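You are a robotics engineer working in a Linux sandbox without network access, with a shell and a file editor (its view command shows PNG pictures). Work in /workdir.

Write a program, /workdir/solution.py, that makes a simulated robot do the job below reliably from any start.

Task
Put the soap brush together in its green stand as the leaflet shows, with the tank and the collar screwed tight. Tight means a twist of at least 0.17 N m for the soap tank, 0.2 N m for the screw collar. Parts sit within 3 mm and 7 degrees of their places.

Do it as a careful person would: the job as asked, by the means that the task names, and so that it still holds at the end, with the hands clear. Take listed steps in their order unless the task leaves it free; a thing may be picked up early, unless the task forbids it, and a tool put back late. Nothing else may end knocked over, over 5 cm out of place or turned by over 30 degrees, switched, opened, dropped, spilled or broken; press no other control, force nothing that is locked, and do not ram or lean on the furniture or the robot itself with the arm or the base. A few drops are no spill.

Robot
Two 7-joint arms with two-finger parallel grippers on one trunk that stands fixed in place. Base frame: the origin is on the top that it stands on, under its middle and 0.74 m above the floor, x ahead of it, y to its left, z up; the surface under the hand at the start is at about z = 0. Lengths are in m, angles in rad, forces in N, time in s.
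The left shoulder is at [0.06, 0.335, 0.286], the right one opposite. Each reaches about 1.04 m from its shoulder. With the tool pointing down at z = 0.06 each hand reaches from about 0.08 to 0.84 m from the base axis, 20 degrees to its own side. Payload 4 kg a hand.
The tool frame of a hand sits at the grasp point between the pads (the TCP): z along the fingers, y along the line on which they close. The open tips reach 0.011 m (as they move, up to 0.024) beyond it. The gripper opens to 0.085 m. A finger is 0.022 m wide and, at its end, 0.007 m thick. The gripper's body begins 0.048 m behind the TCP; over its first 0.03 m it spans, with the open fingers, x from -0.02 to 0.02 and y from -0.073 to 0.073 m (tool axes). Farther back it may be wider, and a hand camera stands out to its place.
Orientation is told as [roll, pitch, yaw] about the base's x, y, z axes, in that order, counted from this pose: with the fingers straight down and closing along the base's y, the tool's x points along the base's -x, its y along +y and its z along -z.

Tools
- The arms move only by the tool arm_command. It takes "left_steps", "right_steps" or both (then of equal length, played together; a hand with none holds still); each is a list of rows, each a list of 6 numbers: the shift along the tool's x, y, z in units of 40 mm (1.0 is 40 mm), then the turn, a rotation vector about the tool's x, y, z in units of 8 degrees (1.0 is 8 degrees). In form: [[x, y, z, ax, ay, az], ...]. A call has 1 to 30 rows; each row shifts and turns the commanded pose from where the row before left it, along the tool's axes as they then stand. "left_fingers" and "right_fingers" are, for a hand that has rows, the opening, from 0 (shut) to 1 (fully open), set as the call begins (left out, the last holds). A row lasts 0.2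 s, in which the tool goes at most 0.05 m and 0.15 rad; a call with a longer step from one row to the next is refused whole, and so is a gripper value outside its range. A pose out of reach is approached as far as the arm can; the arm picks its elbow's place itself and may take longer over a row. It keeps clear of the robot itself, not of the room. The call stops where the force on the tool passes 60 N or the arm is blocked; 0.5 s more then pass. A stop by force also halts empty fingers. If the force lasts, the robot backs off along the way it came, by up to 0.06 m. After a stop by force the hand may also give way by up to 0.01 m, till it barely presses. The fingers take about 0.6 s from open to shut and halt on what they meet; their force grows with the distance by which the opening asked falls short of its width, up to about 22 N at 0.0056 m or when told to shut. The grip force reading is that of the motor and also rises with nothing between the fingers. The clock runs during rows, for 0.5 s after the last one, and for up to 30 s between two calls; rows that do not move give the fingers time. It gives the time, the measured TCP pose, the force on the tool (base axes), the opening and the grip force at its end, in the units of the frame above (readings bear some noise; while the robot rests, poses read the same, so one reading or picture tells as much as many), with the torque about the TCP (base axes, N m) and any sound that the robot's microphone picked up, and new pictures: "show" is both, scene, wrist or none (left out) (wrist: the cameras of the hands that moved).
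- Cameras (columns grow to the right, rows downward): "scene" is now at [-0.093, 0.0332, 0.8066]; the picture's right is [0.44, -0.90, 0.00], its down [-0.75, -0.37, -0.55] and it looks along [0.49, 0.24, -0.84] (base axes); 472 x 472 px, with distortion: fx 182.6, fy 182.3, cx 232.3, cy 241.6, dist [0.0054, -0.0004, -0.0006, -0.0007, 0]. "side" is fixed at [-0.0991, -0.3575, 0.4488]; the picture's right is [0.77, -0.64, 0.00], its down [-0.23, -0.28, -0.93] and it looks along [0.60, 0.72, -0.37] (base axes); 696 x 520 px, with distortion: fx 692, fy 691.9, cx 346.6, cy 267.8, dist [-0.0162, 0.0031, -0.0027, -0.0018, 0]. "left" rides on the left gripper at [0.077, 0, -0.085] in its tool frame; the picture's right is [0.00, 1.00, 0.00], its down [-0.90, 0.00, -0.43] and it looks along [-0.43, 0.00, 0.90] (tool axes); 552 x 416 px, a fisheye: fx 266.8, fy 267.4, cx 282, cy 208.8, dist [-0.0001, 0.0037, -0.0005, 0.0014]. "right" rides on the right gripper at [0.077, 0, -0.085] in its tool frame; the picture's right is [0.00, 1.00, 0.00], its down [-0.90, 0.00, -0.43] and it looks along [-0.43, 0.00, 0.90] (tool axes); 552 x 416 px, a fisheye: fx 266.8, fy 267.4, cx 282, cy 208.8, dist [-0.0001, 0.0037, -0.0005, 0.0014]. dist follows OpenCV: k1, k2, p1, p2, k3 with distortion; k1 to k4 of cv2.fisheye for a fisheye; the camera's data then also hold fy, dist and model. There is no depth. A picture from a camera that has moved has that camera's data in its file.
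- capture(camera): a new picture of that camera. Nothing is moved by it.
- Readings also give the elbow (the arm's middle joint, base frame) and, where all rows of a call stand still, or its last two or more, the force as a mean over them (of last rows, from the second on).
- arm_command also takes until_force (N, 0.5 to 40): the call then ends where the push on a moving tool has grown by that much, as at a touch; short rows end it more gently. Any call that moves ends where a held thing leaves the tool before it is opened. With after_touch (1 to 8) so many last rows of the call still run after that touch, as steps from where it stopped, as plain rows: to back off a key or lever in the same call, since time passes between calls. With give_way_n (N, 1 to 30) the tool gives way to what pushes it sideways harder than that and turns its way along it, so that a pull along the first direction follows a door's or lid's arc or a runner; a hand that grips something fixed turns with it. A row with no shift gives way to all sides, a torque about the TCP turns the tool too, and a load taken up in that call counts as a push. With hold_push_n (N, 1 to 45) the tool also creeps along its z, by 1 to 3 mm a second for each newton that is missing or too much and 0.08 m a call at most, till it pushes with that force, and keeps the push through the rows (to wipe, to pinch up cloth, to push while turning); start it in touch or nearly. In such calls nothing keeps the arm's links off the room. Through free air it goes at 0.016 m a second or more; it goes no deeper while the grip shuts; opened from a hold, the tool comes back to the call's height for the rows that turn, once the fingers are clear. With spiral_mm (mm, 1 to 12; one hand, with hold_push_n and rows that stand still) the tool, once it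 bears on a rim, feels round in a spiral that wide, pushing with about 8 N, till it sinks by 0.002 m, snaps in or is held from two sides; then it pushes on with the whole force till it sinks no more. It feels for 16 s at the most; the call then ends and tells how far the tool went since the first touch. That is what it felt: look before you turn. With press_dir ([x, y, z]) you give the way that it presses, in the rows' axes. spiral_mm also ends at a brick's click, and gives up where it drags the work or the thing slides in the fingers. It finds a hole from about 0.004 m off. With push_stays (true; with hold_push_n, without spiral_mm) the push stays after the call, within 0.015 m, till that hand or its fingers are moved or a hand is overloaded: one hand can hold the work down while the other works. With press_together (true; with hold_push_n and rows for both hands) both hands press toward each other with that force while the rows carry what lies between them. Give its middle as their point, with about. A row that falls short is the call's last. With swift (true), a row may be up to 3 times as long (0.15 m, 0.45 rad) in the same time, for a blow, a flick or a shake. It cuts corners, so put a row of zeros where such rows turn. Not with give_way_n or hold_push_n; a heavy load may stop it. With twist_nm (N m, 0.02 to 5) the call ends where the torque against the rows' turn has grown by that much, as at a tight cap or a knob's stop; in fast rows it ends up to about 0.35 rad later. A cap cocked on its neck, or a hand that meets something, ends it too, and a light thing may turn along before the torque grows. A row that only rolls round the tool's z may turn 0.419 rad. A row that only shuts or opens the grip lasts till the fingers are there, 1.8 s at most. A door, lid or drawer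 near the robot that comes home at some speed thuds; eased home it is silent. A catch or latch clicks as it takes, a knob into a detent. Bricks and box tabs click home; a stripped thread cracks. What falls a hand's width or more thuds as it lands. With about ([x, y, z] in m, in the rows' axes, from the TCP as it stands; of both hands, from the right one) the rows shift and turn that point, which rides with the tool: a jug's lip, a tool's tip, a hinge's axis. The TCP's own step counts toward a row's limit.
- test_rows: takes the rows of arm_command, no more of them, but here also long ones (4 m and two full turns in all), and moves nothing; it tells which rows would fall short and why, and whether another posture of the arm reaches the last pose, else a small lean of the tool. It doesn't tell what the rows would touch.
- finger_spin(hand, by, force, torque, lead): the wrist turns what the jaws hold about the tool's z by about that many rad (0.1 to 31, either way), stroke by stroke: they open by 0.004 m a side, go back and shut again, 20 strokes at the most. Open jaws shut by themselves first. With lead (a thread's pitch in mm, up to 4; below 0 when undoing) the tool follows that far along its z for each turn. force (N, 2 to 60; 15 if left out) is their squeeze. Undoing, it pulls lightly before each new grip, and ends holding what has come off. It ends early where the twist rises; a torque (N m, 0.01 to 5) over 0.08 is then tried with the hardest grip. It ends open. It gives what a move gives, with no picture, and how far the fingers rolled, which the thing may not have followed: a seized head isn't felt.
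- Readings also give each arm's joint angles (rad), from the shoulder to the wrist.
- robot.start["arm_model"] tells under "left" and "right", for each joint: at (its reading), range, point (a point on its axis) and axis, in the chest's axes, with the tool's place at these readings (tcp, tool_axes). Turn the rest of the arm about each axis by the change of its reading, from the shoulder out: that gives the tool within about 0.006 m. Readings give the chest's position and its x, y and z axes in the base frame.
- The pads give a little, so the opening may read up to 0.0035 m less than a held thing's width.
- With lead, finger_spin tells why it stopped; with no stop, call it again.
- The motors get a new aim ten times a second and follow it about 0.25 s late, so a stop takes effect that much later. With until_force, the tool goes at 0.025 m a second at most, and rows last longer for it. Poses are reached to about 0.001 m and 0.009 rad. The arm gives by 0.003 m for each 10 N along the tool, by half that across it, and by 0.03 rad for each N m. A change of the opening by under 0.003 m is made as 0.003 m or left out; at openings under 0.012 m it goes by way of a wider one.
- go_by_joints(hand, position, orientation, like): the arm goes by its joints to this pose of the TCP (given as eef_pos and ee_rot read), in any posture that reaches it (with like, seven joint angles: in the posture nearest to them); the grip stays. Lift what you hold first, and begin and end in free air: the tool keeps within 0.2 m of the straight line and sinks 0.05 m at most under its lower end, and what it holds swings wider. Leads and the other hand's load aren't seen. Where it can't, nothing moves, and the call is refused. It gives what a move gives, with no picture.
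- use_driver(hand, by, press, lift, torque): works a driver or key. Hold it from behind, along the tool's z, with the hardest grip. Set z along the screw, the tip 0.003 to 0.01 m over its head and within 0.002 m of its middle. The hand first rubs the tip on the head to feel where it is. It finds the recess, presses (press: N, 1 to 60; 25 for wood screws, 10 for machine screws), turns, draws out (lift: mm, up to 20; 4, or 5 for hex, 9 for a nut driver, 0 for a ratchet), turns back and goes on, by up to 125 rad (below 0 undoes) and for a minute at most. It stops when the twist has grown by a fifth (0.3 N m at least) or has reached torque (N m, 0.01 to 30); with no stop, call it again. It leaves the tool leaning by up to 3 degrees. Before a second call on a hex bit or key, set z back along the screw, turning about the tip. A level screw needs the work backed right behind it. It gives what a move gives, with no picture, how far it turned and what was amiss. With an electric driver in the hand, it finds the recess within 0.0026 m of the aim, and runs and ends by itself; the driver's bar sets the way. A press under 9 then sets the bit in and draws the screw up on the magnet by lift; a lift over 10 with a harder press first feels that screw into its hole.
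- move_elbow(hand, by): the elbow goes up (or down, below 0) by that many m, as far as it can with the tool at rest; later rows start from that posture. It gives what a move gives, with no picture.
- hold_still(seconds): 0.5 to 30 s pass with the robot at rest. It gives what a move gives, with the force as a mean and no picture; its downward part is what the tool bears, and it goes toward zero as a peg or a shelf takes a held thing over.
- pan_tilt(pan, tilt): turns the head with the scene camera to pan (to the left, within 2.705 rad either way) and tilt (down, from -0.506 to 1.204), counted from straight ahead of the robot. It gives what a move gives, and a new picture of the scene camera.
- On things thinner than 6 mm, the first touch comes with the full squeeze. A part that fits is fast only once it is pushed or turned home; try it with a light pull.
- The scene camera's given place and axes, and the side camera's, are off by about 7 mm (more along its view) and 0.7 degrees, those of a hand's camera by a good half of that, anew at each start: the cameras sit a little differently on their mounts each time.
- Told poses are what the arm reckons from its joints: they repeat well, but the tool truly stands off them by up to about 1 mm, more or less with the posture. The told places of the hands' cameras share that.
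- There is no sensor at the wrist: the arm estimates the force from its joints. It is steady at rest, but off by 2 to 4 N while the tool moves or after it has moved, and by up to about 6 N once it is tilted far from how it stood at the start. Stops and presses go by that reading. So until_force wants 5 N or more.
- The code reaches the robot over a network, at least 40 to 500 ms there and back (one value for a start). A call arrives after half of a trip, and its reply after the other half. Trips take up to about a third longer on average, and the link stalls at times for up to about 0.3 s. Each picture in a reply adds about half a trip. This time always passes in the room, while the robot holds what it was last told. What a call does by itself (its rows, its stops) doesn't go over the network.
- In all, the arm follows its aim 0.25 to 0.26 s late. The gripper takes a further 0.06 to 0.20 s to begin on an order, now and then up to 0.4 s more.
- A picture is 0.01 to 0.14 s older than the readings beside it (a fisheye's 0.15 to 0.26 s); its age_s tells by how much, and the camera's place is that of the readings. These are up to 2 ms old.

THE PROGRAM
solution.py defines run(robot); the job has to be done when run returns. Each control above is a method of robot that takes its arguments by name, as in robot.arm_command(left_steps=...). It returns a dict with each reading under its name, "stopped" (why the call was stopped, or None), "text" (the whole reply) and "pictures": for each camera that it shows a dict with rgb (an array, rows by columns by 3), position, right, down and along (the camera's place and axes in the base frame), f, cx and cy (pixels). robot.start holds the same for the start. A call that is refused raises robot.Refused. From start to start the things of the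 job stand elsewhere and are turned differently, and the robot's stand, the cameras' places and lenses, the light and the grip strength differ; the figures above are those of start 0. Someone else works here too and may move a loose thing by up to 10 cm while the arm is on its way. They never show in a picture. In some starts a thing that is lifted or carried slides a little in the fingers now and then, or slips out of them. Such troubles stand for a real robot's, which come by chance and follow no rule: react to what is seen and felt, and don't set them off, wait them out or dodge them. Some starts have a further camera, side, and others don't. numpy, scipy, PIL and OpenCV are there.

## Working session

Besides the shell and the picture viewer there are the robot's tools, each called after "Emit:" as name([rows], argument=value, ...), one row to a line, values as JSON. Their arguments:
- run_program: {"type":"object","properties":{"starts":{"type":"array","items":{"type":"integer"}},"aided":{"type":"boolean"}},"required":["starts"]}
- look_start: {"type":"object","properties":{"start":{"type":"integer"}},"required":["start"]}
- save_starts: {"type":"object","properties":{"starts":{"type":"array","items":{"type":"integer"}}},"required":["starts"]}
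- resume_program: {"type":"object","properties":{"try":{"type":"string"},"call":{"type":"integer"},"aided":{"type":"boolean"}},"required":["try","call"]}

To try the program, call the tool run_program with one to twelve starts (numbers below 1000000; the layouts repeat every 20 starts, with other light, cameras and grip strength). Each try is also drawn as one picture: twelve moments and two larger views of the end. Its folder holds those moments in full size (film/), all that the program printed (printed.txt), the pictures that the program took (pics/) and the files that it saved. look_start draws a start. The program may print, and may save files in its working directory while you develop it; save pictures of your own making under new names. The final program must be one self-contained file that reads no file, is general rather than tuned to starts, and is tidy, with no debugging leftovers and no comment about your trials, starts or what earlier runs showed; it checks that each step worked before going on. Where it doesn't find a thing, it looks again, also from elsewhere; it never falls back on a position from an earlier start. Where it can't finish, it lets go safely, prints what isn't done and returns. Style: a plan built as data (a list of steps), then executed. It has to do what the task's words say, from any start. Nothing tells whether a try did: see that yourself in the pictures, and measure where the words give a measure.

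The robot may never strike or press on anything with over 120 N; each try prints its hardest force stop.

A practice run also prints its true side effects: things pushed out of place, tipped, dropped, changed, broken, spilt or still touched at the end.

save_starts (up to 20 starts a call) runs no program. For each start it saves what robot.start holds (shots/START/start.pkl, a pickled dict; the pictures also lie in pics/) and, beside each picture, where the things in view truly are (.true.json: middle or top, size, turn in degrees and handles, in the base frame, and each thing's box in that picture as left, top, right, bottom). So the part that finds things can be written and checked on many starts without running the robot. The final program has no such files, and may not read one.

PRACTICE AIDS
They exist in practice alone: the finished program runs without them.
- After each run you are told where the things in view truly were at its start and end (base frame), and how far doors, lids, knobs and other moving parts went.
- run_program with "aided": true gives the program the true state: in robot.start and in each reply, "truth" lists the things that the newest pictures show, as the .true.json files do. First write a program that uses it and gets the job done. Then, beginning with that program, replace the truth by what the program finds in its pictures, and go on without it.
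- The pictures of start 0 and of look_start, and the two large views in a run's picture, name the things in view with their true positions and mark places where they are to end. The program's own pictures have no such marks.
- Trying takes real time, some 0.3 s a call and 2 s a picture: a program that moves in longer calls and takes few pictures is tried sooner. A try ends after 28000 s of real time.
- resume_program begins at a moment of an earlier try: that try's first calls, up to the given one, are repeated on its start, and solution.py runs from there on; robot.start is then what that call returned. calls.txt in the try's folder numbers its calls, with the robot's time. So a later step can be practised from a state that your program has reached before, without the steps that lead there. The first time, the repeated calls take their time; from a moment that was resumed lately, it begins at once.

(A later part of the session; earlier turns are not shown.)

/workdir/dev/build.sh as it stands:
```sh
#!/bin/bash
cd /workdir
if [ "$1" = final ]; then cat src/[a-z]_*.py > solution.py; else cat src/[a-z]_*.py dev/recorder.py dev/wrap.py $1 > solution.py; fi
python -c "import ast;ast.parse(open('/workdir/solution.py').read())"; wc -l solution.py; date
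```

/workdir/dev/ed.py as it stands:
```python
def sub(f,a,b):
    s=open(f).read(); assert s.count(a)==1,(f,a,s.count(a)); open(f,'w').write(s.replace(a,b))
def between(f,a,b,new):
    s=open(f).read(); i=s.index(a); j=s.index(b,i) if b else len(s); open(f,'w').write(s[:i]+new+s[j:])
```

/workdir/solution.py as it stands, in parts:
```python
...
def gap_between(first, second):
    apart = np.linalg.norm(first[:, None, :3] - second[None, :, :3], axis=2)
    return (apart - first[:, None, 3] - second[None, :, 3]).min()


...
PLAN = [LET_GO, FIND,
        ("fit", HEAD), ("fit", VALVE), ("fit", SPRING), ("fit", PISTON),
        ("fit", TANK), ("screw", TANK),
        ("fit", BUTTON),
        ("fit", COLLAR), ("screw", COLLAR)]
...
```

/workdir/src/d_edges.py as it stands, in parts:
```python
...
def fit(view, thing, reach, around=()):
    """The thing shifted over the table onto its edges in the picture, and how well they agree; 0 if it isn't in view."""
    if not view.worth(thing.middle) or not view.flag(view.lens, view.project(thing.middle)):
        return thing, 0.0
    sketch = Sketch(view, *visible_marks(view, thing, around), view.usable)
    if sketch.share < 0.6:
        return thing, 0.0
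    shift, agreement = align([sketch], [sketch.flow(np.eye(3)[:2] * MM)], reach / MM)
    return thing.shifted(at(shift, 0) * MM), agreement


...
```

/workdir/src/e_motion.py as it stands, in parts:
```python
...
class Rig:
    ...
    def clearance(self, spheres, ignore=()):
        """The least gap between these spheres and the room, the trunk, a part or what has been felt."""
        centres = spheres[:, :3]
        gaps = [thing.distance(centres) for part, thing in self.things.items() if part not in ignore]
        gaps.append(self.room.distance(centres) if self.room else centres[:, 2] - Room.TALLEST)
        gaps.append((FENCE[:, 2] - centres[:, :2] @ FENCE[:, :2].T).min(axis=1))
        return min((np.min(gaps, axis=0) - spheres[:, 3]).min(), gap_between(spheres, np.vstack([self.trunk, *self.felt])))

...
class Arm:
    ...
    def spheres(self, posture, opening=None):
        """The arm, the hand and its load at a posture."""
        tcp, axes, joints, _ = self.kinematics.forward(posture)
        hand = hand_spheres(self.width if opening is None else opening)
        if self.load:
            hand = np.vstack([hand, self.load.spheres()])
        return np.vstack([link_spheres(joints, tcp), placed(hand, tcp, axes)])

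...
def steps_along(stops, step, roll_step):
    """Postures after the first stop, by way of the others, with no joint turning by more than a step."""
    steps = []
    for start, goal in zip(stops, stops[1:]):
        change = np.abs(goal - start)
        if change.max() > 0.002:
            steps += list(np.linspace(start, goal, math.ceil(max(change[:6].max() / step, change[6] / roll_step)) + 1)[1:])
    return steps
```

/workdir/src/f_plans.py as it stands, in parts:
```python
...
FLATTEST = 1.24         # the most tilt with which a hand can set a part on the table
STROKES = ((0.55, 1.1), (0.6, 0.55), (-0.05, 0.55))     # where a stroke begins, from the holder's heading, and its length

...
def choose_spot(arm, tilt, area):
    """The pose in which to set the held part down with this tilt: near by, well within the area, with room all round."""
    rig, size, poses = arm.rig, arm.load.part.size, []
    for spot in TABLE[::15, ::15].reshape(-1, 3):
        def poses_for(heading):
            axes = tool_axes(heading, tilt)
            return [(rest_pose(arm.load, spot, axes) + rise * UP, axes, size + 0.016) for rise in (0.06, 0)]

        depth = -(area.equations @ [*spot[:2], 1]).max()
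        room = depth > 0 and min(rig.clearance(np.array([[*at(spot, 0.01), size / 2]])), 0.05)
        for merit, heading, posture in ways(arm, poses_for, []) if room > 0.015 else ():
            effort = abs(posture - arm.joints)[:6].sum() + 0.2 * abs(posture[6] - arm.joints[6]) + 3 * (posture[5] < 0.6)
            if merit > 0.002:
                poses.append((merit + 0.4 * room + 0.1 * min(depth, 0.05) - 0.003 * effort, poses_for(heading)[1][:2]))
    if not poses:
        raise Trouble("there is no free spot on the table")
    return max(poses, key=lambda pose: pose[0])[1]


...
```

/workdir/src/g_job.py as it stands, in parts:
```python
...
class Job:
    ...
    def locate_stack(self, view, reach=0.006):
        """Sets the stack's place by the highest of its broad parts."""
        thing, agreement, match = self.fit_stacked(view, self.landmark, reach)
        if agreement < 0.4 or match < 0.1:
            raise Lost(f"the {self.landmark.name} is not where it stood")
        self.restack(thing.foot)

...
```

View /tmp/a.png

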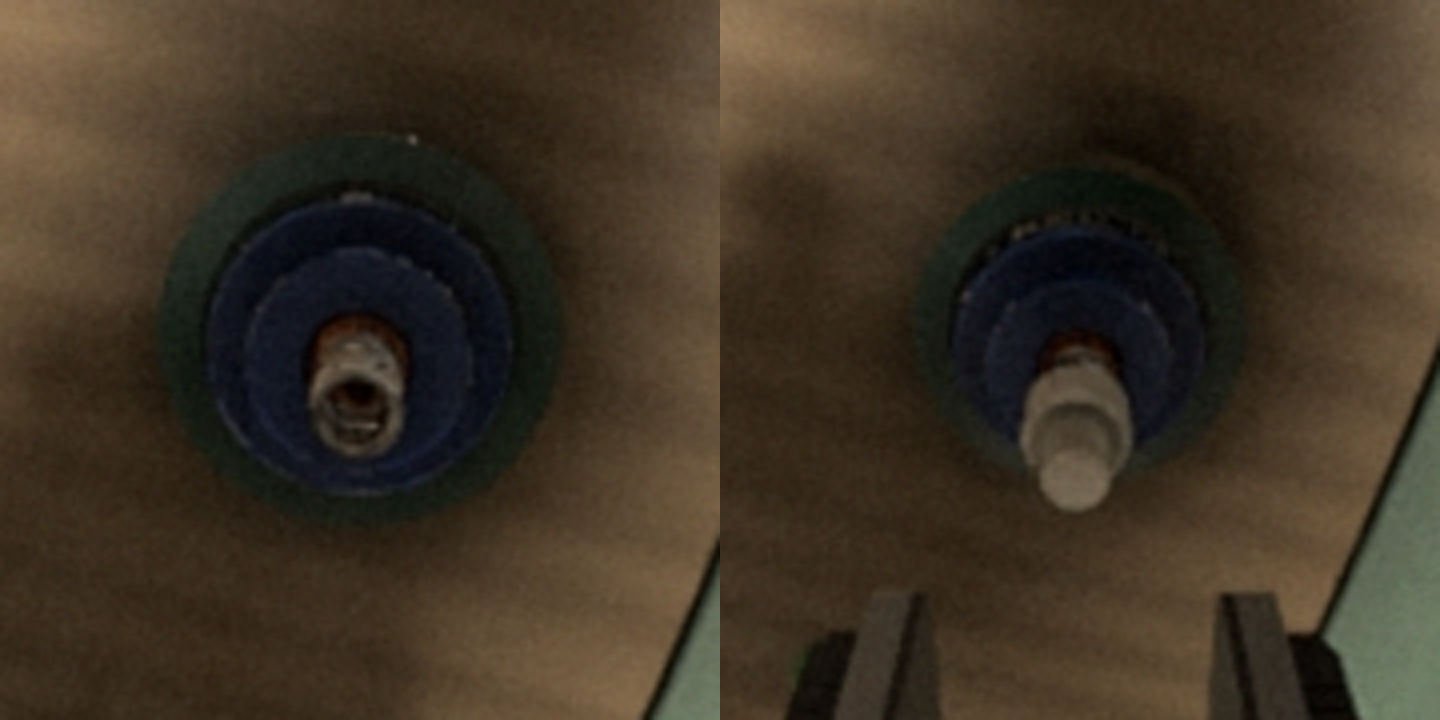

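```bash
cd /workdir && python - <<'E'
exec(open('dev/ed.py').read())
sub('src/g_job.py',"if agreement < 0.4 or match < 0.1:","if agreement < 0.28 or match < 0.1:")
sub('src/d_edges.py','"""The thing shifted over the table onto its edges in the picture, and how well they agree; 0 if it isn\'t in view."""','"""The thing shifted over the table onto its edges in the picture, and how well they agree; 0 if out of view."""')
sub('src/e_motion.py','''        return min((np.min(gaps, axis=0) - spheres[:, 3]).min(), gap_between(spheres, np.vstack([self.trunk, *self.felt])))''','''        gap = (np.min(gaps, axis=0) - spheres[:, 3]).min()
        return min(gap, gap_between(spheres, np.vstack([self.trunk, *self.felt])))''')
sub('src/e_motion.py','''    for start, goal in zip(stops, stops[1:]):
        change = np.abs(goal - start)
        if change.max() > 0.002:
            steps += list(np.linspace(start, goal, math.ceil(max(change[:6].max() / step, change[6] / roll_step)) + 1)[1:])''','''    for start, goal in pairwise(stops):
        change = np.abs(goal - start)
        if change.max() > 0.002:
            count = math.ceil(max(change[:6].max() / step, change[6] / roll_step))
            steps += list(np.linspace(start, goal, count + 1)[1:])''')
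sub('src/f_plans.py',"# where a stroke begins, from the holder's heading, and its length","# a stroke's start, from the holder's heading, and its length")
sub('src/f_plans.py','"""The pose in which to set the held part down with this tilt: near by, well within the area, with room all round."""','"""The pose in which to set the held part down with this tilt: near by, within the area, with room all round."""')
sub('src/f_plans.py','''            effort = abs(posture - arm.joints)[:6].sum() + 0.2 * abs(posture[6] - arm.joints[6]) + 3 * (posture[5] < 0.6)''','''            effort = abs(posture - arm.joints) @ [1, 1, 1, 1, 1, 1, 0.2] + 3 * (posture[5] < 0.6)''')
E
dev/build.sh final; awk 'length>120{print FILENAME": "FNR": "length}' solution.py; head -20 solution.py; python - <<'E'
import ast,re,collections
s=open('/workdir/solution.py').read(); t=ast.parse(s)
names=collections.Counter(re.findall(r'[A-Za-z_][A-Za-z_0-9]*',re.sub(r'""".*?"""|#[^\n]*','',s,flags=re.S)))
defs=set()
for n in ast.walk(t):
    if isinstance(n,(ast.FunctionDef,ast.ClassDef)): defs.add(n.name)
    if isinstance(n,ast.Name) and isinstance(n.ctx,ast.Store): defs.add(n.id)
    if isinstance(n,ast.Attribute) and isinstance(n.ctx,ast.Store): defs.add(n.attr)
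    if isinstance(n,ast.alias): defs.add(n.asname or n.name)
    if isinstance(n,ast.arg): defs.add(n.arg)
print([d for d in defs if names[d]<2])
# unused locals / args per function
for f in ast.walk(t):
    if isinstance(f,ast.FunctionDef):
        st={n.id for n in ast.walk(f) if isinstance(n,ast.Name) and isinstance(n.ctx,ast.Store)}|{a.arg for a in f.args.args}
        ld={n.id for n in ast.walk(f) if isinstance(n,ast.Name) and not isinstance(n.ctx,ast.Store)}
        u=st-ld-{'_','self'}
        if u: print(f.name,u)
E
grep -n -i "trial\|start [0-9]\|earlier\|run [0-9]\|debug\|truth\|open(" solution.py
```

```text
1706 solution.py
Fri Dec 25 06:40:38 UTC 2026
import math
from collections import Counter, defaultdict
from contextlib import nullcontext, suppress
from dataclasses import dataclass
from functools import cache, cached_property
from itertools import combinations, pairwise, product

import cv2
import numpy as np
from scipy import ndimage
from scipy.optimize import least_squares
from scipy.spatial import ConvexHull
from scipy.spatial.transform import Rotation

MM = 0.001
UP = np.array([0.0, 0.0, 1.0])
HANDS = ("left", "right")
HEADINGS = np.arange(24) * math.pi / 12


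['run']
```

```bash
cd /workdir && python - <<'E'
f='/workdir/src/a_geometry.py'
s=open(f).read()
doc='''"""Puts the soap brush together in its stand and screws the tank and the collar tight.

The hand cameras survey the table, find each part by its tint and edges, and map what else stands there. The steps of
PLAN are then carried out in order, each checked by sight or feel. After a setback the hands are freed, the parts are
found again if need be, and the plan goes on from its first step that isn't done.
"""

'''
open(f,'w').write(doc+s)
E
dev/build.sh final; python dev/mock.py dev/rooms.pkl 5; tail -25 solution.py; cp solution.py /tmp/final_v1.py
```

```text
1713 solution.py
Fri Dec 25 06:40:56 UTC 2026
The brush is put together and screwed tight.
5 t=591 calls 228 pics 44 cpu 7 l17 r16 r18 r(-0.20)11 r17 HOLD-l43/q3=-0.6,q5=-0.0,s1.1 l17 l17 HOLD-l43/q3=-0.6,q5=-0.0,s1.1
            if arm.load:
                self.set_down(arm, self.tilt)
            with suppress(Trouble):
                arm.park()
        if self.missing:
            self.done.discard(FIND)


def run(robot):
    job, setbacks = Job(robot), Counter()
    while step := next((step for step in PLAN if step not in job.done), None):
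        verb, part = step
        if setbacks[step] == ATTEMPTS[verb]:
            break
        try:
            getattr(job, verb)(part)
            job.done.add(step)
        except (Trouble, robot.Refused) as trouble:
            print(f"Setback: {trouble}.")
            setbacks[step] += 1
            job.done -= {LET_GO, FIND} if isinstance(trouble, Lost) else {LET_GO}
    with suppress(Trouble, robot.Refused):
        job.let_go()
    undone = [f"{verb} the {part.name}" for verb, part in PLAN if part and (verb, part) not in job.done]
    print(f"Not done: {', '.join(undone)}." if undone else "The brush is put together and screwed tight.")
```

Emit:
run_program(starts=[1000,1001,1002,1003,1004,1005,1006,1007,1008,1009])

```text
start 1000: the program ran to its end; ended at 654 s after 352 calls; force stops 0; side effects: none; picture: runs/044_start1000/film.png
truly, at the start (base frame, m): brush stand middle [0.35, 0.363, 0.011], turned 145.0 degrees; bristle head middle [0.213, 0.323, 0.019], turned 25.0 degrees; soap valve middle [0.331, 0.054, 0.013], turned -149.0 degrees; pump spring middle [0.197, 0.191, 0.013], turned 69.0 degrees; pump piston middle [0.44, 0.313, 0.014], turned -111.0 degrees; pump button middle [0.383, 0.204, 0.01], turned 48.0 degrees; soap tank middle [0.409, 0.106, 0.026], turned -127.0 degrees; screw collar middle [0.305, 0.244, 0.007], turned -36.0 degrees; caddy divider middle [0.328, -0.143, 0.081], turned 0.0 degrees; plate hoop middle [0.328, -0.173, 0.052], turned -90.0 degrees; plate hoop middle [0.328, -0.203, 0.052], turned -90.0 degrees; pesto dip middle [0.534, 0.525, 0.024], turned -90.0 degrees; garlic dip middle [0.494, 0.595, 0.024], turned -90.0 degrees; olive slice middle [0.411, 0.56, 0.021], turned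 -90.0 degrees; serving board middle [0.429, 0.56, 0.005], turned -90.0 degrees; plate hoop middle [0.328, -0.233, 0.052], turned -90.0 degrees
truly, at the end (base frame, m): brush stand middle [0.35, 0.363, 0.011], turned 145.0 degrees; bristle head middle [0.35, 0.364, 0.025], turned 10.0 degrees; soap valve middle [0.35, 0.363, 0.047], turned -110.0 degrees; pump spring middle [0.349, 0.364, 0.063], turned 54.0 degrees; pump piston middle [0.35, 0.364, 0.08], turned -111.0 degrees; pump button middle [0.35, 0.364, 0.096], turned 55.0 degrees; soap tank middle [0.35, 0.364, 0.06], turned -97.0 degrees; screw collar middle [0.35, 0.364, 0.086], turned -22.0 degrees; plate hoop middle [0.328, -0.323, 0.052], turned -90.0 degrees; salami slice middle [0.329, 0.56, 0.021], turned -90.0 degrees; plate hoop middle [0.328, -0.293, 0.052], turned -90.0 degrees; drainer base middle [0.373, -0.525, 0.016], turned -90.0 degrees; olive slice middle [0.411, 0.56, 0.021], turned -90.0 degrees; plate hoop middle [0.328, -0.263, 0.052], turned -90.0 degrees; garlic dip middle [0.494, 0.595, 0.024], turned -90.0 degrees; serving board middle [0.429, 0.56, 0.005], turned -90.0 degrees
Setback: the pump button is not where it stood.
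The brush is put together and screwed tight.

start 1001: the program ran to its end; ended at 521 s after 277 calls; force stops 0; side effects: none; picture: runs/044_start1001/film.png
truly, at the start (base frame, m): brush stand middle [0.356, 0.03, 0.011], turned 89.0 degrees; bristle head middle [0.363, 0.286, 0.019], turned 152.0 degrees; soap valve middle [0.434, 0.127, 0.013], turned -74.0 degrees; pump spring middle [0.233, 0.137, 0.013], turned -22.0 degrees; pump piston middle [0.391, 0.127, 0.014], turned 34.0 degrees; pump button middle [0.264, 0.062, 0.01], turned -56.0 degrees; soap tank middle [0.199, -0.014, 0.026], turned 46.0 degrees; screw collar middle [0.397, -0.071, 0.007], turned -70.0 degrees; caddy divider middle [0.328, -0.193, 0.081], turned 0.0 degrees; plate hoop middle [0.328, -0.223, 0.052], turned -90.0 degrees; plate hoop middle [0.328, -0.253, 0.052], turned -90.0 degrees; pesto dip middle [0.534, 0.475, 0.024], turned -90.0 degrees; olive slice middle [0.411, 0.51, 0.021], turned -90.0 degrees; plate hoop middle [0.328, -0.283, 0.052], turned -90.0 degrees; serving board middle [0.429, 0.51, 0.005], turned -90.0 degrees; salami slice middle [0.329, 0.51, 0.021], turned -90.0 degrees
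truly, at the end (base frame, m): brush stand middle [0.356, 0.03, 0.011], turned 89.0 degrees; bristle head middle [0.355, 0.03, 0.025], turned 122.0 degrees; soap valve middle [0.355, 0.03, 0.047], turned -87.0 degrees; pump spring middle [0.355, 0.031, 0.063], turned -20.0 degrees; pump piston middle [0.355, 0.03, 0.08], turned 21.0 degrees; pump button middle [0.355, 0.03, 0.096], turned -57.0 degrees; soap tank middle [0.355, 0.03, 0.06], turned 77.0 degrees; screw collar middle [0.355, 0.03, 0.086], turned -83.0 degrees; plate hoop middle [0.328, -0.373, 0.052], turned -90.0 degrees; plate hoop middle [0.328, -0.343, 0.052], turned -90.0 degrees; plate hoop middle [0.328, -0.313, 0.052], turned -90.0 degrees; plate hoop middle [0.328, -0.283, 0.052], turned -90.0 degrees; salami slice middle [0.329, 0.51, 0.021], turned -90.0 degrees; drainer base middle [0.373, -0.575, 0.016], turned -90.0 degrees; olive slice middle [0.411, 0.51, 0.021], turned -90.0 degrees; plate hoop middle [0.328, -0.253, 0.052], turned -90.0 degrees
The brush is put together and screwed tight.

start 1002: the program ran to its end; ended at 678 s after 347 calls; force stops 0; side effects: none; picture: runs/044_start1002/film.png
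truly, at the start (base frame, m): brush stand middle [0.22, 0.286, 0.011], turned 130.0 degrees; bristle head middle [0.313, 0.113, 0.019], turned 70.0 degrees; soap valve middle [0.326, 0.222, 0.013], turned 168.0 degrees; pump spring middle [0.458, 0.253, 0.013], turned 158.0 degrees; pump piston middle [0.358, 0.029, 0.014], turned 142.0 degrees; pump button middle [0.228, 0.045, 0.01], turned 50.0 degrees; soap tank middle [0.418, 0.143, 0.026], turned -173.0 degrees; screw collar middle [0.245, -0.106, 0.007], turned -90.0 degrees; olive slice middle [0.411, 0.51, 0.021], turned -90.0 degrees; garlic dip middle [0.494, 0.545, 0.024], turned -90.0 degrees; serving board middle [0.429, 0.51, 0.005], turned -90.0 degrees; pesto dip middle [0.534, 0.475, 0.024], turned -90.0 degrees; salami slice middle [0.329, 0.51, 0.021], turned -90.0 degrees; caddy divider middle [0.328, -0.193, 0.081], turned 0.0 degrees; plate hoop middle [0.328, -0.223, 0.052], turned -90.0 degrees; leaflet middle [0.633, 0.114, 0.133], turned -90.0 degrees
truly, at the end (base frame, m): brush stand middle [0.22, 0.286, 0.011], turned 130.0 degrees; bristle head middle [0.219, 0.287, 0.025], turned 86.0 degrees; soap valve middle [0.22, 0.287, 0.047], turned 180.0 degrees; pump spring middle [0.22, 0.288, 0.063], turned 171.0 degrees; pump piston middle [0.219, 0.287, 0.08], turned 170.0 degrees; pump button middle [0.219, 0.286, 0.096], turned 62.0 degrees; soap tank middle [0.219, 0.287, 0.06], turned -144.0 degrees; screw collar middle [0.219, 0.287, 0.086], turned -74.0 degrees; plate hoop middle [0.328, -0.373, 0.052], turned -90.0 degrees; plate hoop middle [0.328, -0.343, 0.052], turned -90.0 degrees; plate hoop middle [0.328, -0.313, 0.052], turned -90.0 degrees; plate hoop middle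 [0.328, -0.283, 0.052], turned -90.0 degrees; salami slice middle [0.329, 0.51, 0.021], turned -90.0 degrees; drainer base middle [0.373, -0.575, 0.016], turned -90.0 degrees; olive slice middle [0.411, 0.51, 0.021], turned -90.0 degrees; plate hoop middle [0.328, -0.253, 0.052], turned -90.0 degrees
The brush is put together and screwed tight.

start 1003: the program ran to its end; ended at 596 s after 329 calls; force stops 0; side effects: none; picture: runs/044_start1003/film.png
truly, at the start (base frame, m): brush stand middle [0.364, 0.137, 0.011], turned 129.0 degrees; bristle head middle [0.482, 0.302, 0.019], turned 69.0 degrees; soap valve middle [0.367, 0.303, 0.013], turned -83.0 degrees; pump spring middle [0.269, 0.08, 0.013], turned -114.0 degrees; pump piston middle [0.243, 0.19, 0.014], turned -60.0 degrees; pump button middle [0.443, -0.129, 0.01], turned -62.0 degrees; soap tank middle [0.271, 0.006, 0.026], turned 73.0 degrees; screw collar middle [0.491, 0.196, 0.007], turned 78.0 degrees; garlic dip middle [0.494, 0.545, 0.024], turned -90.0 degrees; olive slice middle [0.411, 0.51, 0.021], turned -90.0 degrees; pesto dip middle [0.534, 0.475, 0.024], turned -90.0 degrees; serving board middle [0.429, 0.51, 0.005], turned -90.0 degrees; caddy divider middle [0.328, -0.193, 0.081], turned 0.0 degrees; salami slice middle [0.329, 0.51, 0.021], turned -90.0 degrees; leaflet middle [0.637, 0.11, 0.133], turned -90.0 degrees; plate hoop middle [0.328, -0.223, 0.052], turned -90.0 degrees
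truly, at the end (base frame, m): brush stand middle [0.366, 0.136, 0.011], turned 129.0 degrees; bristle head middle [0.367, 0.137, 0.025], turned 37.0 degrees; soap valve middle [0.367, 0.137, 0.047], turned -111.0 degrees; pump spring middle [0.367, 0.137, 0.063], turned -100.0 degrees; pump piston middle [0.367, 0.137, 0.08], turned -76.0 degrees; pump button middle [0.367, 0.137, 0.096], turned -35.0 degrees; soap tank middle [0.367, 0.137, 0.06], turned 72.0 degrees; screw collar middle [0.367, 0.137, 0.086], turned 71.0 degrees; plate hoop middle [0.328, -0.373, 0.052], turned -90.0 degrees; plate hoop middle [0.328, -0.343, 0.052], turned -90.0 degrees; plate hoop middle [0.328, -0.313, 0.052], turned -90.0 degrees; plate hoop middle [0.328, -0.283, 0.052], turned -90.0 degrees; salami slice middle [0.329, 0.51, 0.021], turned -90.0 degrees; drainer base middle [0.373, -0.575, 0.016], turned -90.0 degrees; plate hoop middle [0.328, -0.253, 0.052], turned -90.0 degrees; olive slice middle [0.411, 0.51, 0.021], turned -90.0 degrees
Setback: the soap valve is not where it stood.
The brush is put together and screwed tight.

start 1004: the program ran to its end; ended at 986 s after 485 calls; force stops 0; side effects: none; picture: runs/044_start1004/film.png
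truly, at the start (base frame, m): brush stand middle [0.27, 0.118, 0.011], turned 27.0 degrees; bristle head middle [0.379, 0.408, 0.019], turned 62.0 degrees; soap valve middle [0.221, 0.345, 0.013], turned -18.0 degrees; pump spring middle [0.156, 0.234, 0.013], turned 108.0 degrees; pump piston middle [0.319, 0.243, 0.014], turned 102.0 degrees; pump button middle [0.361, 0.135, 0.01], turned -84.0 degrees; soap tank middle [0.381, 0.275, 0.026], turned 74.0 degrees; screw collar middle [0.465, 0.099, 0.007], turned 15.0 degrees; caddy divider middle [0.328, -0.093, 0.081], turned 0.0 degrees; plate hoop middle [0.328, -0.123, 0.052], turned -90.0 degrees; plate hoop middle [0.328, -0.153, 0.052], turned -90.0 degrees; plate hoop middle [0.328, -0.183, 0.052], turned -90.0 degrees; plate hoop middle [0.328, -0.213, 0.052], turned -90.0 degrees; hoop holder middle [0.328, -0.183, 0.026], turned -90.0 degrees; drain bung middle [0.226, -0.12, 0.013], turned -90.0 degrees; plate hoop middle [0.328, -0.243, 0.052], turned -90.0 degrees
truly, at the end (base frame, m): brush stand middle [0.27, 0.118, 0.011], turned 27.0 degrees; bristle head middle [0.27, 0.118, 0.025], turned 18.0 degrees; soap valve middle [0.27, 0.119, 0.047], turned -32.0 degrees; pump spring middle [0.271, 0.119, 0.063], turned 97.0 degrees; pump piston middle [0.271, 0.119, 0.08], turned 135.0 degrees; pump button middle [0.27, 0.119, 0.096], turned -101.0 degrees; soap tank middle [0.27, 0.118, 0.06], turned 75.0 degrees; screw collar middle [0.27, 0.118, 0.086], turned -24.0 degrees; salami slice middle [0.329, 0.61, 0.021], turned -90.0 degrees; olive slice middle [0.411, 0.61, 0.021], turned -90.0 degrees; drainer base middle [0.373, -0.475, 0.016], turned -90.0 degrees; plate hoop middle [0.328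, -0.273, 0.052], turned -90.0 degrees; serving board middle [0.429, 0.61, 0.005], turned -90.0 degrees; garlic dip middle [0.494, 0.645, 0.024], turned -90.0 degrees; plate hoop middle [0.328, -0.243, 0.052], turned -90.0 degrees; pesto dip middle [0.534, 0.575, 0.024], turned -90.0 degrees
Setback: the left arm was stopped (left hand): the held thing left the tool; the commanded pose is now the measured one.
Setback: the pump spring is not where it stood.
Setback: the pump piston has slid in the fingers.
The brush is put together and screwed tight.

start 1005: the program ran to its end; ended at 580 s after 287 calls; force stops 0; side effects: none; picture: runs/044_start1005/film.png
truly, at the start (base frame, m): brush stand middle [0.194, 0.067, 0.011], turned -75.0 degrees; bristle head middle [0.332, 0.272, 0.019], turned 37.0 degrees; soap valve middle [0.206, 0.195, 0.013], turned 69.0 degrees; pump spring middle [0.376, 0.148, 0.013], turned 133.0 degrees; pump piston middle [0.507, 0.273, 0.014], turned 105.0 degrees; pump button middle [0.475, 0.173, 0.01], turned -105.0 degrees; soap tank middle [0.272, -0.083, 0.026], turned -35.0 degrees; screw collar middle [0.284, 0.16, 0.007], turned -135.0 degrees; caddy divider middle [0.328, -0.193, 0.081], turned 0.0 degrees; leaflet middle [0.637, 0.11, 0.133], turned -90.0 degrees; plate hoop middle [0.328, -0.223, 0.052], turned -90.0 degrees; plate hoop middle [0.328, -0.253, 0.052], turned -90.0 degrees; olive slice middle [0.411, 0.51, 0.021], turned -90.0 degrees; salami slice middle [0.329, 0.51, 0.021], turned -90.0 degrees; pesto dip middle [0.534, 0.475, 0.024], turned -90.0 degrees; serving board middle [0.429, 0.51, 0.005], turned -90.0 degrees
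truly, at the end (base frame, m): brush stand middle [0.194, 0.067, 0.011], turned -75.0 degrees; bristle head middle [0.195, 0.068, 0.025], turned -8.0 degrees; soap valve middle [0.194, 0.068, 0.047], turned 63.0 degrees; pump spring middle [0.194, 0.069, 0.063], turned 143.0 degrees; pump piston middle [0.195, 0.069, 0.08], turned 131.0 degrees; pump button middle [0.195, 0.069, 0.096], turned -151.0 degrees; soap tank middle [0.195, 0.068, 0.06], turned -20.0 degrees; screw collar middle [0.195, 0.068, 0.086], turned -164.0 degrees; plate hoop middle [0.328, -0.373, 0.052], turned -90.0 degrees; plate hoop middle [0.328, -0.343, 0.052], turned -90.0 degrees; plate hoop middle [0.328, -0.313, 0.052], turned -90.0 degrees; plate hoop middle [0.328, -0.283, 0.052], turned -90.0 degrees; salami slice middle [0.329, 0.51, 0.021], turned -90.0 degrees; drainer base middle [0.373, -0.575, 0.016], turned -90.0 degrees; plate hoop middle [0.328, -0.253, 0.052], turned -90.0 degrees; olive slice middle [0.411, 0.51, 0.021], turned -90.0 degrees
The brush is put together and screwed tight.

start 1006: the program ran to its end; ended at 785 s after 400 calls; force stops 0; side effects: none; picture: runs/044_start1006/film.png
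truly, at the start (base frame, m): brush stand middle [0.376, 0.261, 0.011], turned -146.0 degrees; bristle head middle [0.384, 0.135, 0.019], turned 70.0 degrees; soap valve middle [0.547, 0.413, 0.013], turned 152.0 degrees; pump spring middle [0.262, 0.09, 0.013], turned -19.0 degrees; pump piston middle [0.32, 0.063, 0.014], turned 144.0 degrees; pump button middle [0.4, 0.048, 0.01], turned 111.0 degrees; soap tank middle [0.15, 0.225, 0.026], turned 86.0 degrees; screw collar middle [0.252, 0.27, 0.007], turned 9.0 degrees; leaflet middle [0.599, 0.14, 0.133], turned -86.0 degrees; olive slice middle [0.411, 0.56, 0.021], turned -90.0 degrees; garlic dip middle [0.494, 0.595, 0.024], turned -90.0 degrees; pesto dip middle [0.534, 0.525, 0.024], turned -90.0 degrees; serving board middle [0.429, 0.56, 0.005], turned -90.0 degrees; salami slice middle [0.329, 0.56, 0.021], turned -90.0 degrees; caddy divider middle [0.328, -0.143, 0.081], turned 0.0 degrees; plate hoop middle [0.328, -0.173, 0.052], turned -90.0 degrees
truly, at the end (base frame, m): brush stand middle [0.377, 0.261, 0.011], turned -146.0 degrees; bristle head middle [0.378, 0.261, 0.025], turned 98.0 degrees; soap valve middle [0.378, 0.261, 0.047], turned 122.0 degrees; pump spring middle [0.378, 0.261, 0.063], turned 6.0 degrees; pump piston middle [0.378, 0.261, 0.08], turned 173.0 degrees; pump button middle [0.378, 0.261, 0.096], turned 154.0 degrees; soap tank middle [0.378, 0.261, 0.06], turned 70.0 degrees; screw collar middle [0.378, 0.261, 0.086], turned 2.0 degrees; plate hoop middle [0.328, -0.323, 0.052], turned -90.0 degrees; salami slice middle [0.329, 0.56, 0.021], turned -90.0 degrees; plate hoop middle [0.328, -0.293, 0.052], turned -90.0 degrees; drainer base middle [0.373,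 -0.525, 0.016], turned -90.0 degrees; olive slice middle [0.411, 0.56, 0.021], turned -90.0 degrees; plate hoop middle [0.328, -0.263, 0.052], turned -90.0 degrees; garlic dip middle [0.494, 0.595, 0.024], turned -90.0 degrees; serving board middle [0.429, 0.56, 0.005], turned -90.0 degrees
Setback: the right hand fell short of its aim (stopped in row 2 (right hand): the held thing left the tool; the commanded pose is now the measured one).
Setback: the screw collar is not where it stood.
The brush is put together and screwed tight.

start 1007: the program ran to its end; ended at 638 s after 304 calls; force stops 0; side effects: none; picture: runs/044_start1007/film.png
truly, at the start (base frame, m): brush stand middle [0.151, 0.018, 0.011], turned -176.0 degrees; bristle head middle [0.362, 0.094, 0.019], turned 46.0 degrees; soap valve middle [0.322, 0.285, 0.013], turned -150.0 degrees; pump spring middle [0.448, 0.138, 0.013], turned -73.0 degrees; pump piston middle [0.36, 0.258, 0.014], turned -84.0 degrees; pump button middle [0.277, -0.026, 0.01], turned 101.0 degrees; soap tank middle [0.416, -0.012, 0.026], turned -8.0 degrees; screw collar middle [0.368, 0.187, 0.007], turned -66.0 degrees; garlic dip middle [0.494, 0.545, 0.024], turned -90.0 degrees; olive slice middle [0.411, 0.51, 0.021], turned -90.0 degrees; pesto dip middle [0.534, 0.475, 0.024], turned -90.0 degrees; serving board middle [0.429, 0.51, 0.005], turned -90.0 degrees; leaflet middle [0.599, 0.064, 0.133], turned -84.0 degrees; caddy divider middle [0.328, -0.193, 0.081], turned 0.0 degrees; salami slice middle [0.329, 0.51, 0.021], turned -90.0 degrees; plate hoop middle [0.328, -0.223, 0.052], turned -90.0 degrees
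truly, at the end (base frame, m): brush stand middle [0.15, 0.018, 0.011], turned -176.0 degrees; bristle head middle [0.15, 0.018, 0.025], turned 13.0 degrees; soap valve middle [0.15, 0.017, 0.047], turned 145.0 degrees; pump spring middle [0.15, 0.017, 0.063], turned -122.0 degrees; pump piston middle [0.15, 0.017, 0.08], turned -142.0 degrees; pump button middle [0.15, 0.017, 0.096], turned 116.0 degrees; soap tank middle [0.15, 0.018, 0.06], turned -24.0 degrees; screw collar middle [0.15, 0.018, 0.086], turned -63.0 degrees; plate hoop middle [0.328, -0.373, 0.052], turned -90.0 degrees; plate hoop middle [0.328, -0.343, 0.052], turned -90.0 degrees; plate hoop middle [0.328, -0.313, 0.052], turned -90.0 degrees; plate hoop middle [0.328, -0.283, 0.052], turned -90.0 degrees; salami slice middle [0.329, 0.51, 0.021], turned -90.0 degrees; drainer base middle [0.373, -0.575, 0.016], turned -90.0 degrees; olive slice middle [0.411, 0.51, 0.021], turned -90.0 degrees; long rail middle [0.226, -0.41, 0.005], turned -90.0 degrees
The brush is put together and screwed tight.

start 1008: the program ran to its end; ended at 1163 s after 527 calls; force stops 0; side effects: none; picture: runs/044_start1008/film.png
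truly, at the start (base frame, m): brush stand middle [0.163, 0.209, 0.011], turned -77.0 degrees; bristle head middle [0.371, 0.43, 0.019], turned -171.0 degrees; soap valve middle [0.364, 0.199, 0.013], turned 85.0 degrees; pump spring middle [0.467, 0.287, 0.013], turned 158.0 degrees; pump piston middle [0.433, 0.375, 0.014], turned 70.0 degrees; pump button middle [0.19, 0.106, 0.01], turned -101.0 degrees; soap tank middle [0.326, 0.063, 0.026], turned 82.0 degrees; screw collar middle [0.443, 0.142, 0.007], turned 162.0 degrees; caddy divider middle [0.328, -0.093, 0.081], turned 0.0 degrees; pesto dip middle [0.534, 0.575, 0.024], turned -90.0 degrees; plate hoop middle [0.328, -0.123, 0.052], turned -90.0 degrees; olive slice middle [0.411, 0.61, 0.021], turned -90.0 degrees; garlic dip middle [0.494, 0.645, 0.024], turned -90.0 degrees; plate hoop middle [0.328, -0.153, 0.052], turned -90.0 degrees; serving board middle [0.429, 0.61, 0.005], turned -90.0 degrees; salami slice middle [0.329, 0.61, 0.021], turned -90.0 degrees
truly, at the end (base frame, m): brush stand middle [0.165, 0.209, 0.011], turned -77.0 degrees; bristle head middle [0.165, 0.211, 0.025], turned -150.0 degrees; soap valve middle [0.165, 0.211, 0.047], turned 114.0 degrees; pump spring middle [0.165, 0.212, 0.063], turned -165.0 degrees; pump piston middle [0.165, 0.211, 0.08], turned 96.0 degrees; pump button middle [0.165, 0.211, 0.096], turned -102.0 degrees; soap tank middle [0.165, 0.211, 0.06], turned 110.0 degrees; screw collar middle [0.165, 0.211, 0.086], turned 165.0 degrees; salami slice middle [0.329, 0.61, 0.021], turned -90.0 degrees; olive slice middle [0.411, 0.61, 0.021], turned -90.0 degrees; drainer base middle [0.373, -0.475, 0.016], turned -90.0 degrees; plate hoop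 middle [0.328, -0.273, 0.052], turned -90.0 degrees; serving board middle [0.429, 0.61, 0.005], turned -90.0 degrees; garlic dip middle [0.494, 0.645, 0.024], turned -90.0 degrees; plate hoop middle [0.328, -0.243, 0.052], turned -90.0 degrees; pesto dip middle [0.534, 0.575, 0.024], turned -90.0 degrees
Setback: the bristle head is not where it stood.
Setback: the right hand fell short of its aim (stopped in row 5 (right hand): the held thing left the tool; the commanded pose is now the measured one).
Setback: the right hand fell short of its aim (stopped in row 8 (right hand): the held thing left the tool; the commanded pose is now the measured one).
The brush is put together and screwed tight.

start 1009: the program ran to its end; ended at 529 s after 307 calls; force stops 0; side effects: none; picture: runs/044_start1009/film.png
truly, at the start (base frame, m): brush stand middle [0.414, 0.328, 0.011], turned -69.0 degrees; bristle head middle [0.395, 0.111, 0.019], turned -11.0 degrees; soap valve middle [0.404, 0.04, 0.013], turned -152.0 degrees; pump spring middle [0.146, 0.204, 0.013], turned 0.0 degrees; pump piston middle [0.203, 0.141, 0.014], turned -123.0 degrees; pump button middle [0.405, 0.192, 0.01], turned -44.0 degrees; soap tank middle [0.276, -0.022, 0.026], turned -45.0 degrees; screw collar middle [0.315, 0.117, 0.007], turned 80.0 degrees; garlic dip middle [0.494, 0.595, 0.024], turned -90.0 degrees; olive slice middle [0.411, 0.56, 0.021], turned -90.0 degrees; pesto dip middle [0.534, 0.525, 0.024], turned -90.0 degrees; serving board middle [0.429, 0.56, 0.005], turned -90.0 degrees; salami slice middle [0.329, 0.56, 0.021], turned -90.0 degrees; caddy divider middle [0.328, -0.143, 0.081], turned 0.0 degrees; plate hoop middle [0.328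, -0.173, 0.052], turned -90.0 degrees; leaflet middle [0.619, 0.11, 0.133], turned -91.0 degrees
truly, at the end (base frame, m): brush stand middle [0.415, 0.329, 0.011], turned -69.0 degrees; bristle head middle [0.415, 0.33, 0.025], turned 19.0 degrees; soap valve middle [0.416, 0.33, 0.047], turned -109.0 degrees; pump spring middle [0.416, 0.331, 0.063], turned -103.0 degrees; pump piston middle [0.415, 0.331, 0.08], turned -61.0 degrees; pump button middle [0.416, 0.33, 0.096], turned -27.0 degrees; soap tank middle [0.415, 0.33, 0.06], turned 14.0 degrees; screw collar middle [0.415, 0.33, 0.086], turned 100.0 degrees; plate hoop middle [0.328, -0.323, 0.052], turned -90.0 degrees; salami slice middle [0.329, 0.56, 0.021], turned -90.0 degrees; plate hoop middle [0.328, -0.293, 0.052], turned -90.0 degrees; drainer base middle [0.373, -0.525, 0.016], turned -90.0 degrees; olive slice middle [0.411, 0.56, 0.021], turned -90.0 degrees; plate hoop middle [0.328, -0.263, 0.052], turned -90.0 degrees; garlic dip middle [0.494, 0.595, 0.024], turned -90.0 degrees; serving board middle [0.429, 0.56, 0.005], turned -90.0 degrees
Setback: the pump spring has slid in the fingers.
The brush is put together and screwed tight.
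```

```bash
cd /workdir && ls runs/044_start1000; tail -42 runs/044_start1000/calls.txt | cut -c1-260
```

```text
calls.txt
film
film.png
pics
printed.txt
solution.py
311 584.6 s arm_command
312 587.5 s arm_command
313 590.3 s arm_command
314 593.2 s arm_command
315 595.9 s arm_command
316 599.1 s arm_command
317 602.0 s arm_command
318 605.1 s arm_command
319 608.0 s arm_command
320 610.3 s arm_command
321 611.2 s arm_command
322 612.1 s arm_command
323 613.0 s arm_command
324 613.9 s arm_command
325 614.8 s arm_command
326 617.5 s arm_command
327 618.9 s arm_command
328 619.8 s arm_command
329 620.7 s arm_command
330 621.5 s arm_command
331 622.4 s arm_command
332 623.3 s arm_command
333 624.2 s arm_command
334 625.1 s arm_command
335 625.9 s arm_command
336 626.8 s arm_command
337 628.0 s hold_still
338 628.8 s arm_command
339 630.0 s hold_still
340 631.2 s hold_still
341 633.1 s arm_command
342 635.8 s go_by_joints
343 637.2 s arm_command
344 638.7 s arm_command
345 638.9 s capture
346 640.2 s arm_command
347 641.3 s arm_command
348 643.9 s go_by_joints
349 646.8 s go_by_joints
350 649.5 s go_by_joints
351 652.1 s go_by_joints
352 653.6 s go_by_joints
```

View /workdir/runs/044_start1008/film.png

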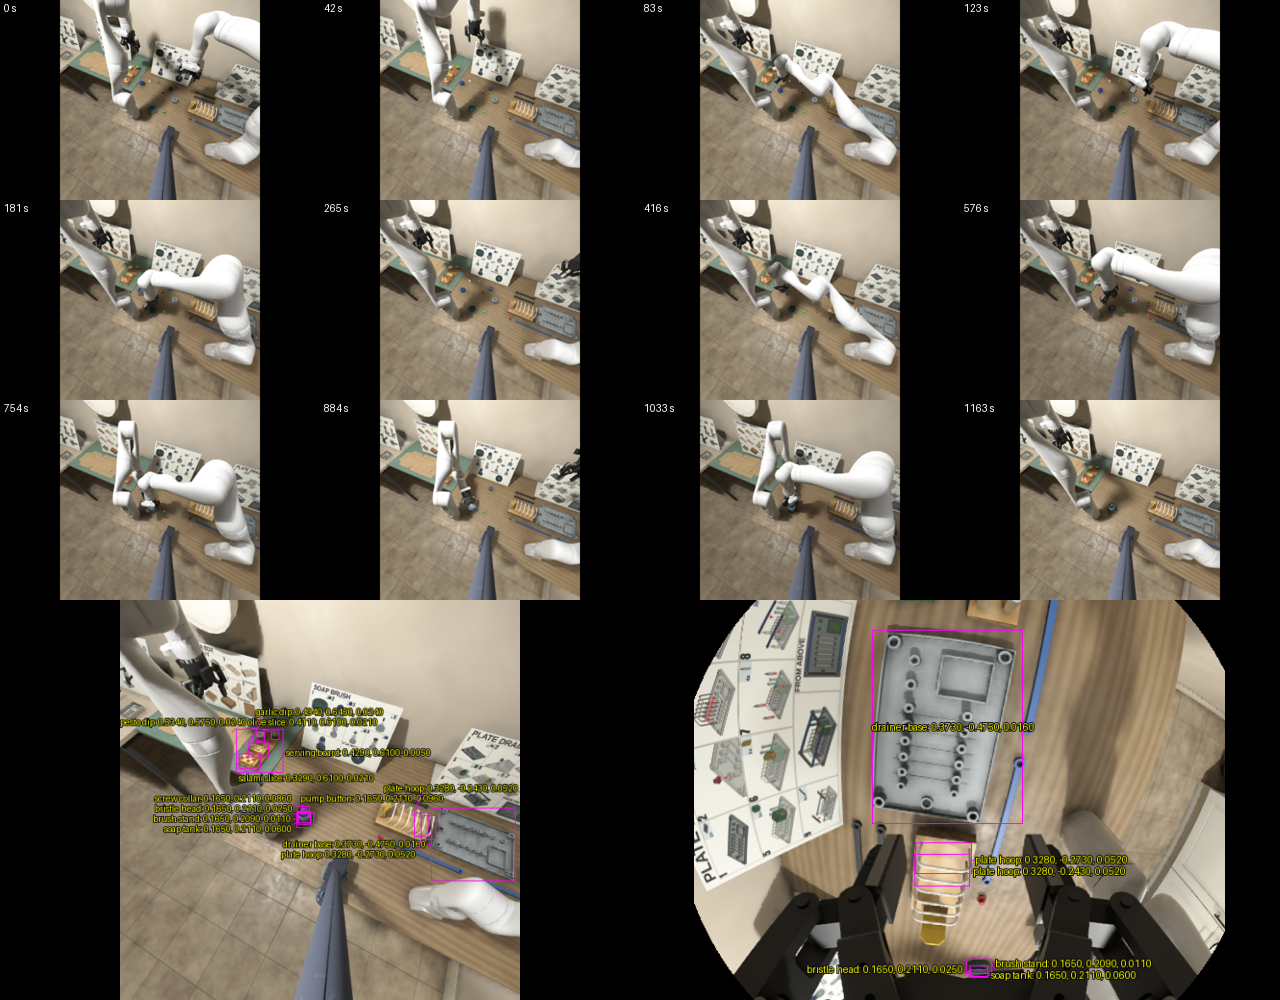

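```bash
cd /workdir && cat > dev/tw2.py <<'E'
import re,sys,glob,numpy as np
def rows_of(run):
    L=open(f'{run}/log.txt').read().split('\n'); yaw={}; on=False; out=[]
    rel=lambda name:(yaw['head']-yaw['tank']) if name=='tank' else (yaw['tank']-yaw['collar'])
    for l in L+['== end']:
        for n,x in re.findall(r'(\w+)\(([-\d,.]+)\)',l):
            v=x.split(',')
            if len(v)==5: yaw[n]=float(v[3])
        if l.startswith('=='):
            if on: out.append((name,rows,stops,acc))
            on='tighten' in l; name=l.split()[-1]; rows=[]; stops=[]
            if on: last=rel(name); acc=0
        elif on:
            r=rel(name); acc+=(r-last+180)%360-180; last=r
            m=re.match(r'  # twist (\S+) \[(.*)\]',l)
            if m: rows.append((acc,float(m[1]),[int(x) for x in m[2].split(',')][7 if name=='collar' else 5]))
            if 'STOP' in l: stops.append(acc)
    return out
if __name__=='__main__':
  for want in ('tank','collar'):
    A=[]
    for run in sys.argv[1:]:
        for name,rows,stops,acc in rows_of(run):
            if name==want and rows:
                sl=np.median([r[1] for r in rows if r[0]<680] or [0])
                A.append((acc,run[5:],rows[-1][2],stops,' '.join('%d:%.2f'%(r[0],r[1]-sl) for r in rows[-12:])))
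    A.sort(); print(want,len(A),[int(a[0]) for a in A])
    for a in A[:10]: print('  ',*a)
E
python dev/tw2.py runs/03[6-8]_* runs/04[0-3]_*
```

```text
tank 76 [-1, 0, 0, 0, 0, 352, 368, 707, 709, 711, 714, 716, 717, 717, 717, 718, 718, 719, 719, 719, 719, 719, 719, 719, 719, 719, 719, 719, 719, 719, 719, 720, 720, 720, 720, 720, 720, 720, 720, 720, 720, 720, 720, 720, 720, 720, 720, 720, 720, 720, 720, 720, 720, 720, 720, 720, 720, 720, 720, 720, 720, 720, 720, 720, 720, 720, 720, 720, 720, 720, 721, 721, 721, 721, 721, 721]
   -1.0 036_start92 814 [0.0, 0.0, 0.0] 0:0.00 0:-0.15 0:-0.04 0:-0.26 0:0.49 0:0.46 0:0.45
   0.0 036_start92 763 [0.0, 0.0, 0.0, 0.0, 0.0, 0.0, 0.0, -1.0, 0.0, 0.0, 0.0, -1.0, 0.0, 0.0, 0.0, 0.0] 0:0.05 0:0.08 0:0.02 -1:0.14 0:0.00 0:0.09 0:0.21 0:0.04 -1:-0.07 0:-0.19 0:0.05 0:-0.11
   0.0 036_start92 785 [0.0, 0.0, 0.0, 0.0, 0.0, 0.0, 0.0, 0.0, 0.0, -1.0, -1.0, 0.0, -1.0, 0.0, 0.0, 0.0, 0.0] 0:0.09 0:0.02 0:-0.06 0:0.29 0:0.20 -1:-0.02 -1:-0.05 0:-0.08 -1:0.06 0:0.07 0:0.04 0:0.00
   0.0 036_start92 805 [0.0, 0.0, -1.0, 0.0, 0.0, 0.0, 0.0, 0.0, 0.0, 0.0, 0.0, 0.0, 0.0, 0.0, 0.0] -1:0.12 0:-0.12 0:-0.12 0:0.12 0:0.14 0:-0.16 0:0.09 0:-0.14 0:0.00 0:-0.05 0:0.04 0:0.00
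   0.0 036_start95 768 [-1.0, -1.0, 0.0] 0:0.00 -1:-0.16 -1:-0.13 0:-0.24 0:0.55 0:0.51 0:0.53
   352.0 038_start103 669 [350.0] 188:-0.12 188:-0.34 251:-0.05 251:-0.24 314:-0.21 314:-0.24 352:0.43 352:0.47 352:0.39 352:0.25 352:0.24 352:0.19
   368.0 038_start103 373 [77.0, 81.0, 125.0, 170.0, 257.0, 324.0, 330.0] 62:0.23 118:-0.03 118:-0.03 182:-0.11 183:-0.18 246:-0.15 246:-0.20 308:0.27 308:-0.20 368:0.78 368:0.70 368:0.67
   707.0 041_start141 708 [] 690:0.12 690:0.11 694:0.18 699:0.31 699:0.24 699:0.22 703:0.33 703:0.30 703:0.30 707:0.33 707:0.30 707:0.30
   709.0 037_start103 711 [] 689:0.09 693:0.21 697:0.26 702:0.34 702:0.33 702:0.33 705:0.46 705:0.41 705:0.40 709:0.55 709:0.51 709:0.51
   711.0 040_start133 720 [] 692:0.23 696:0.22 699:0.28 703:0.41 703:0.36 703:0.37 707:0.45 707:0.42 707:0.42 711:0.44 711:0.42 711:0.42
collar 69 [727, 727, 728, 729, 730, 730, 730, 730, 730, 730, 730, 730, 731, 731, 731, 731, 731, 731, 731, 731, 731, 731, 731, 732, 732, 732, 732, 732, 732, 732, 732, 732, 732, 733, 733, 733, 733, 733, 733, 733, 733, 733, 733, 733, 733, 733, 733, 733, 733, 734, 734, 734, 734, 734, 734, 734, 734, 734, 734, 734, 735, 735, 735, 736, 736, 736, 736, 736, 736]
   727.0 036_start96 727 [] 693:-0.10 693:-0.22 697:0.10 702:0.12 706:0.11 711:0.10 715:0.01 720:0.02 723:0.14 727:0.52 727:0.48 727:0.44
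   727.0 041_start137 727 [] 692:0.10 692:0.12 697:0.12 701:0.14 706:0.15 710:0.12 715:0.15 719:0.15 723:0.26 726:0.38 726:0.32 727:0.28
   728.0 042_start151 729 [] 695:-0.07 699:-0.07 704:-0.08 708:-0.06 712:-0.07 717:-0.04 720:0.06 721:-0.04 724:0.28 727:0.36 728:0.33 728:0.28
   729.0 036_start95 729 [] 692:0.08 697:0.09 701:0.10 705:0.09 710:0.14 714:0.13 718:0.16 722:0.24 726:0.38 730:0.51 730:0.45 730:0.42
   730.0 036_start99 738 [] 709:-0.02 713:-0.01 718:0.01 722:0.12 726:0.19 729:0.35 729:0.25 729:0.21 729:0.22 730:0.48 731:0.42 731:0.31
   730.0 037_start104 729 [] 696:-0.17 700:-0.14 704:-0.14 709:-0.15 714:-0.16 718:-0.11 722:0.01 722:-0.15 725:0.23 729:0.37 729:0.31 729:0.24
   730.0 038_start103 730 [] 691:-0.04 696:-0.01 700:-0.02 705:-0.02 709:-0.01 714:0.03 718:0.03 721:0.18 725:0.25 729:0.45 729:0.37 729:0.31
   730.0 038_start111 738 [] 703:-0.01 707:-0.01 712:-0.01 716:0.01 721:0.10 724:0.22 724:-0.08 724:0.19 726:0.32 729:0.46 729:0.36 730:0.30
   730.0 038_start112 734 [] 698:0.00 703:0.01 708:-0.02 712:0.01 716:0.01 720:0.04 720:0.01 724:0.23 726:0.33 729:0.43 729:0.35 729:0.31
   730.0 038_start92 733 [] 704:0.16 708:0.15 712:0.15 717:0.18 721:0.29 721:0.13 725:0.45 727:0.60 728:0.40 729:0.66 729:0.49 730:0.49
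```

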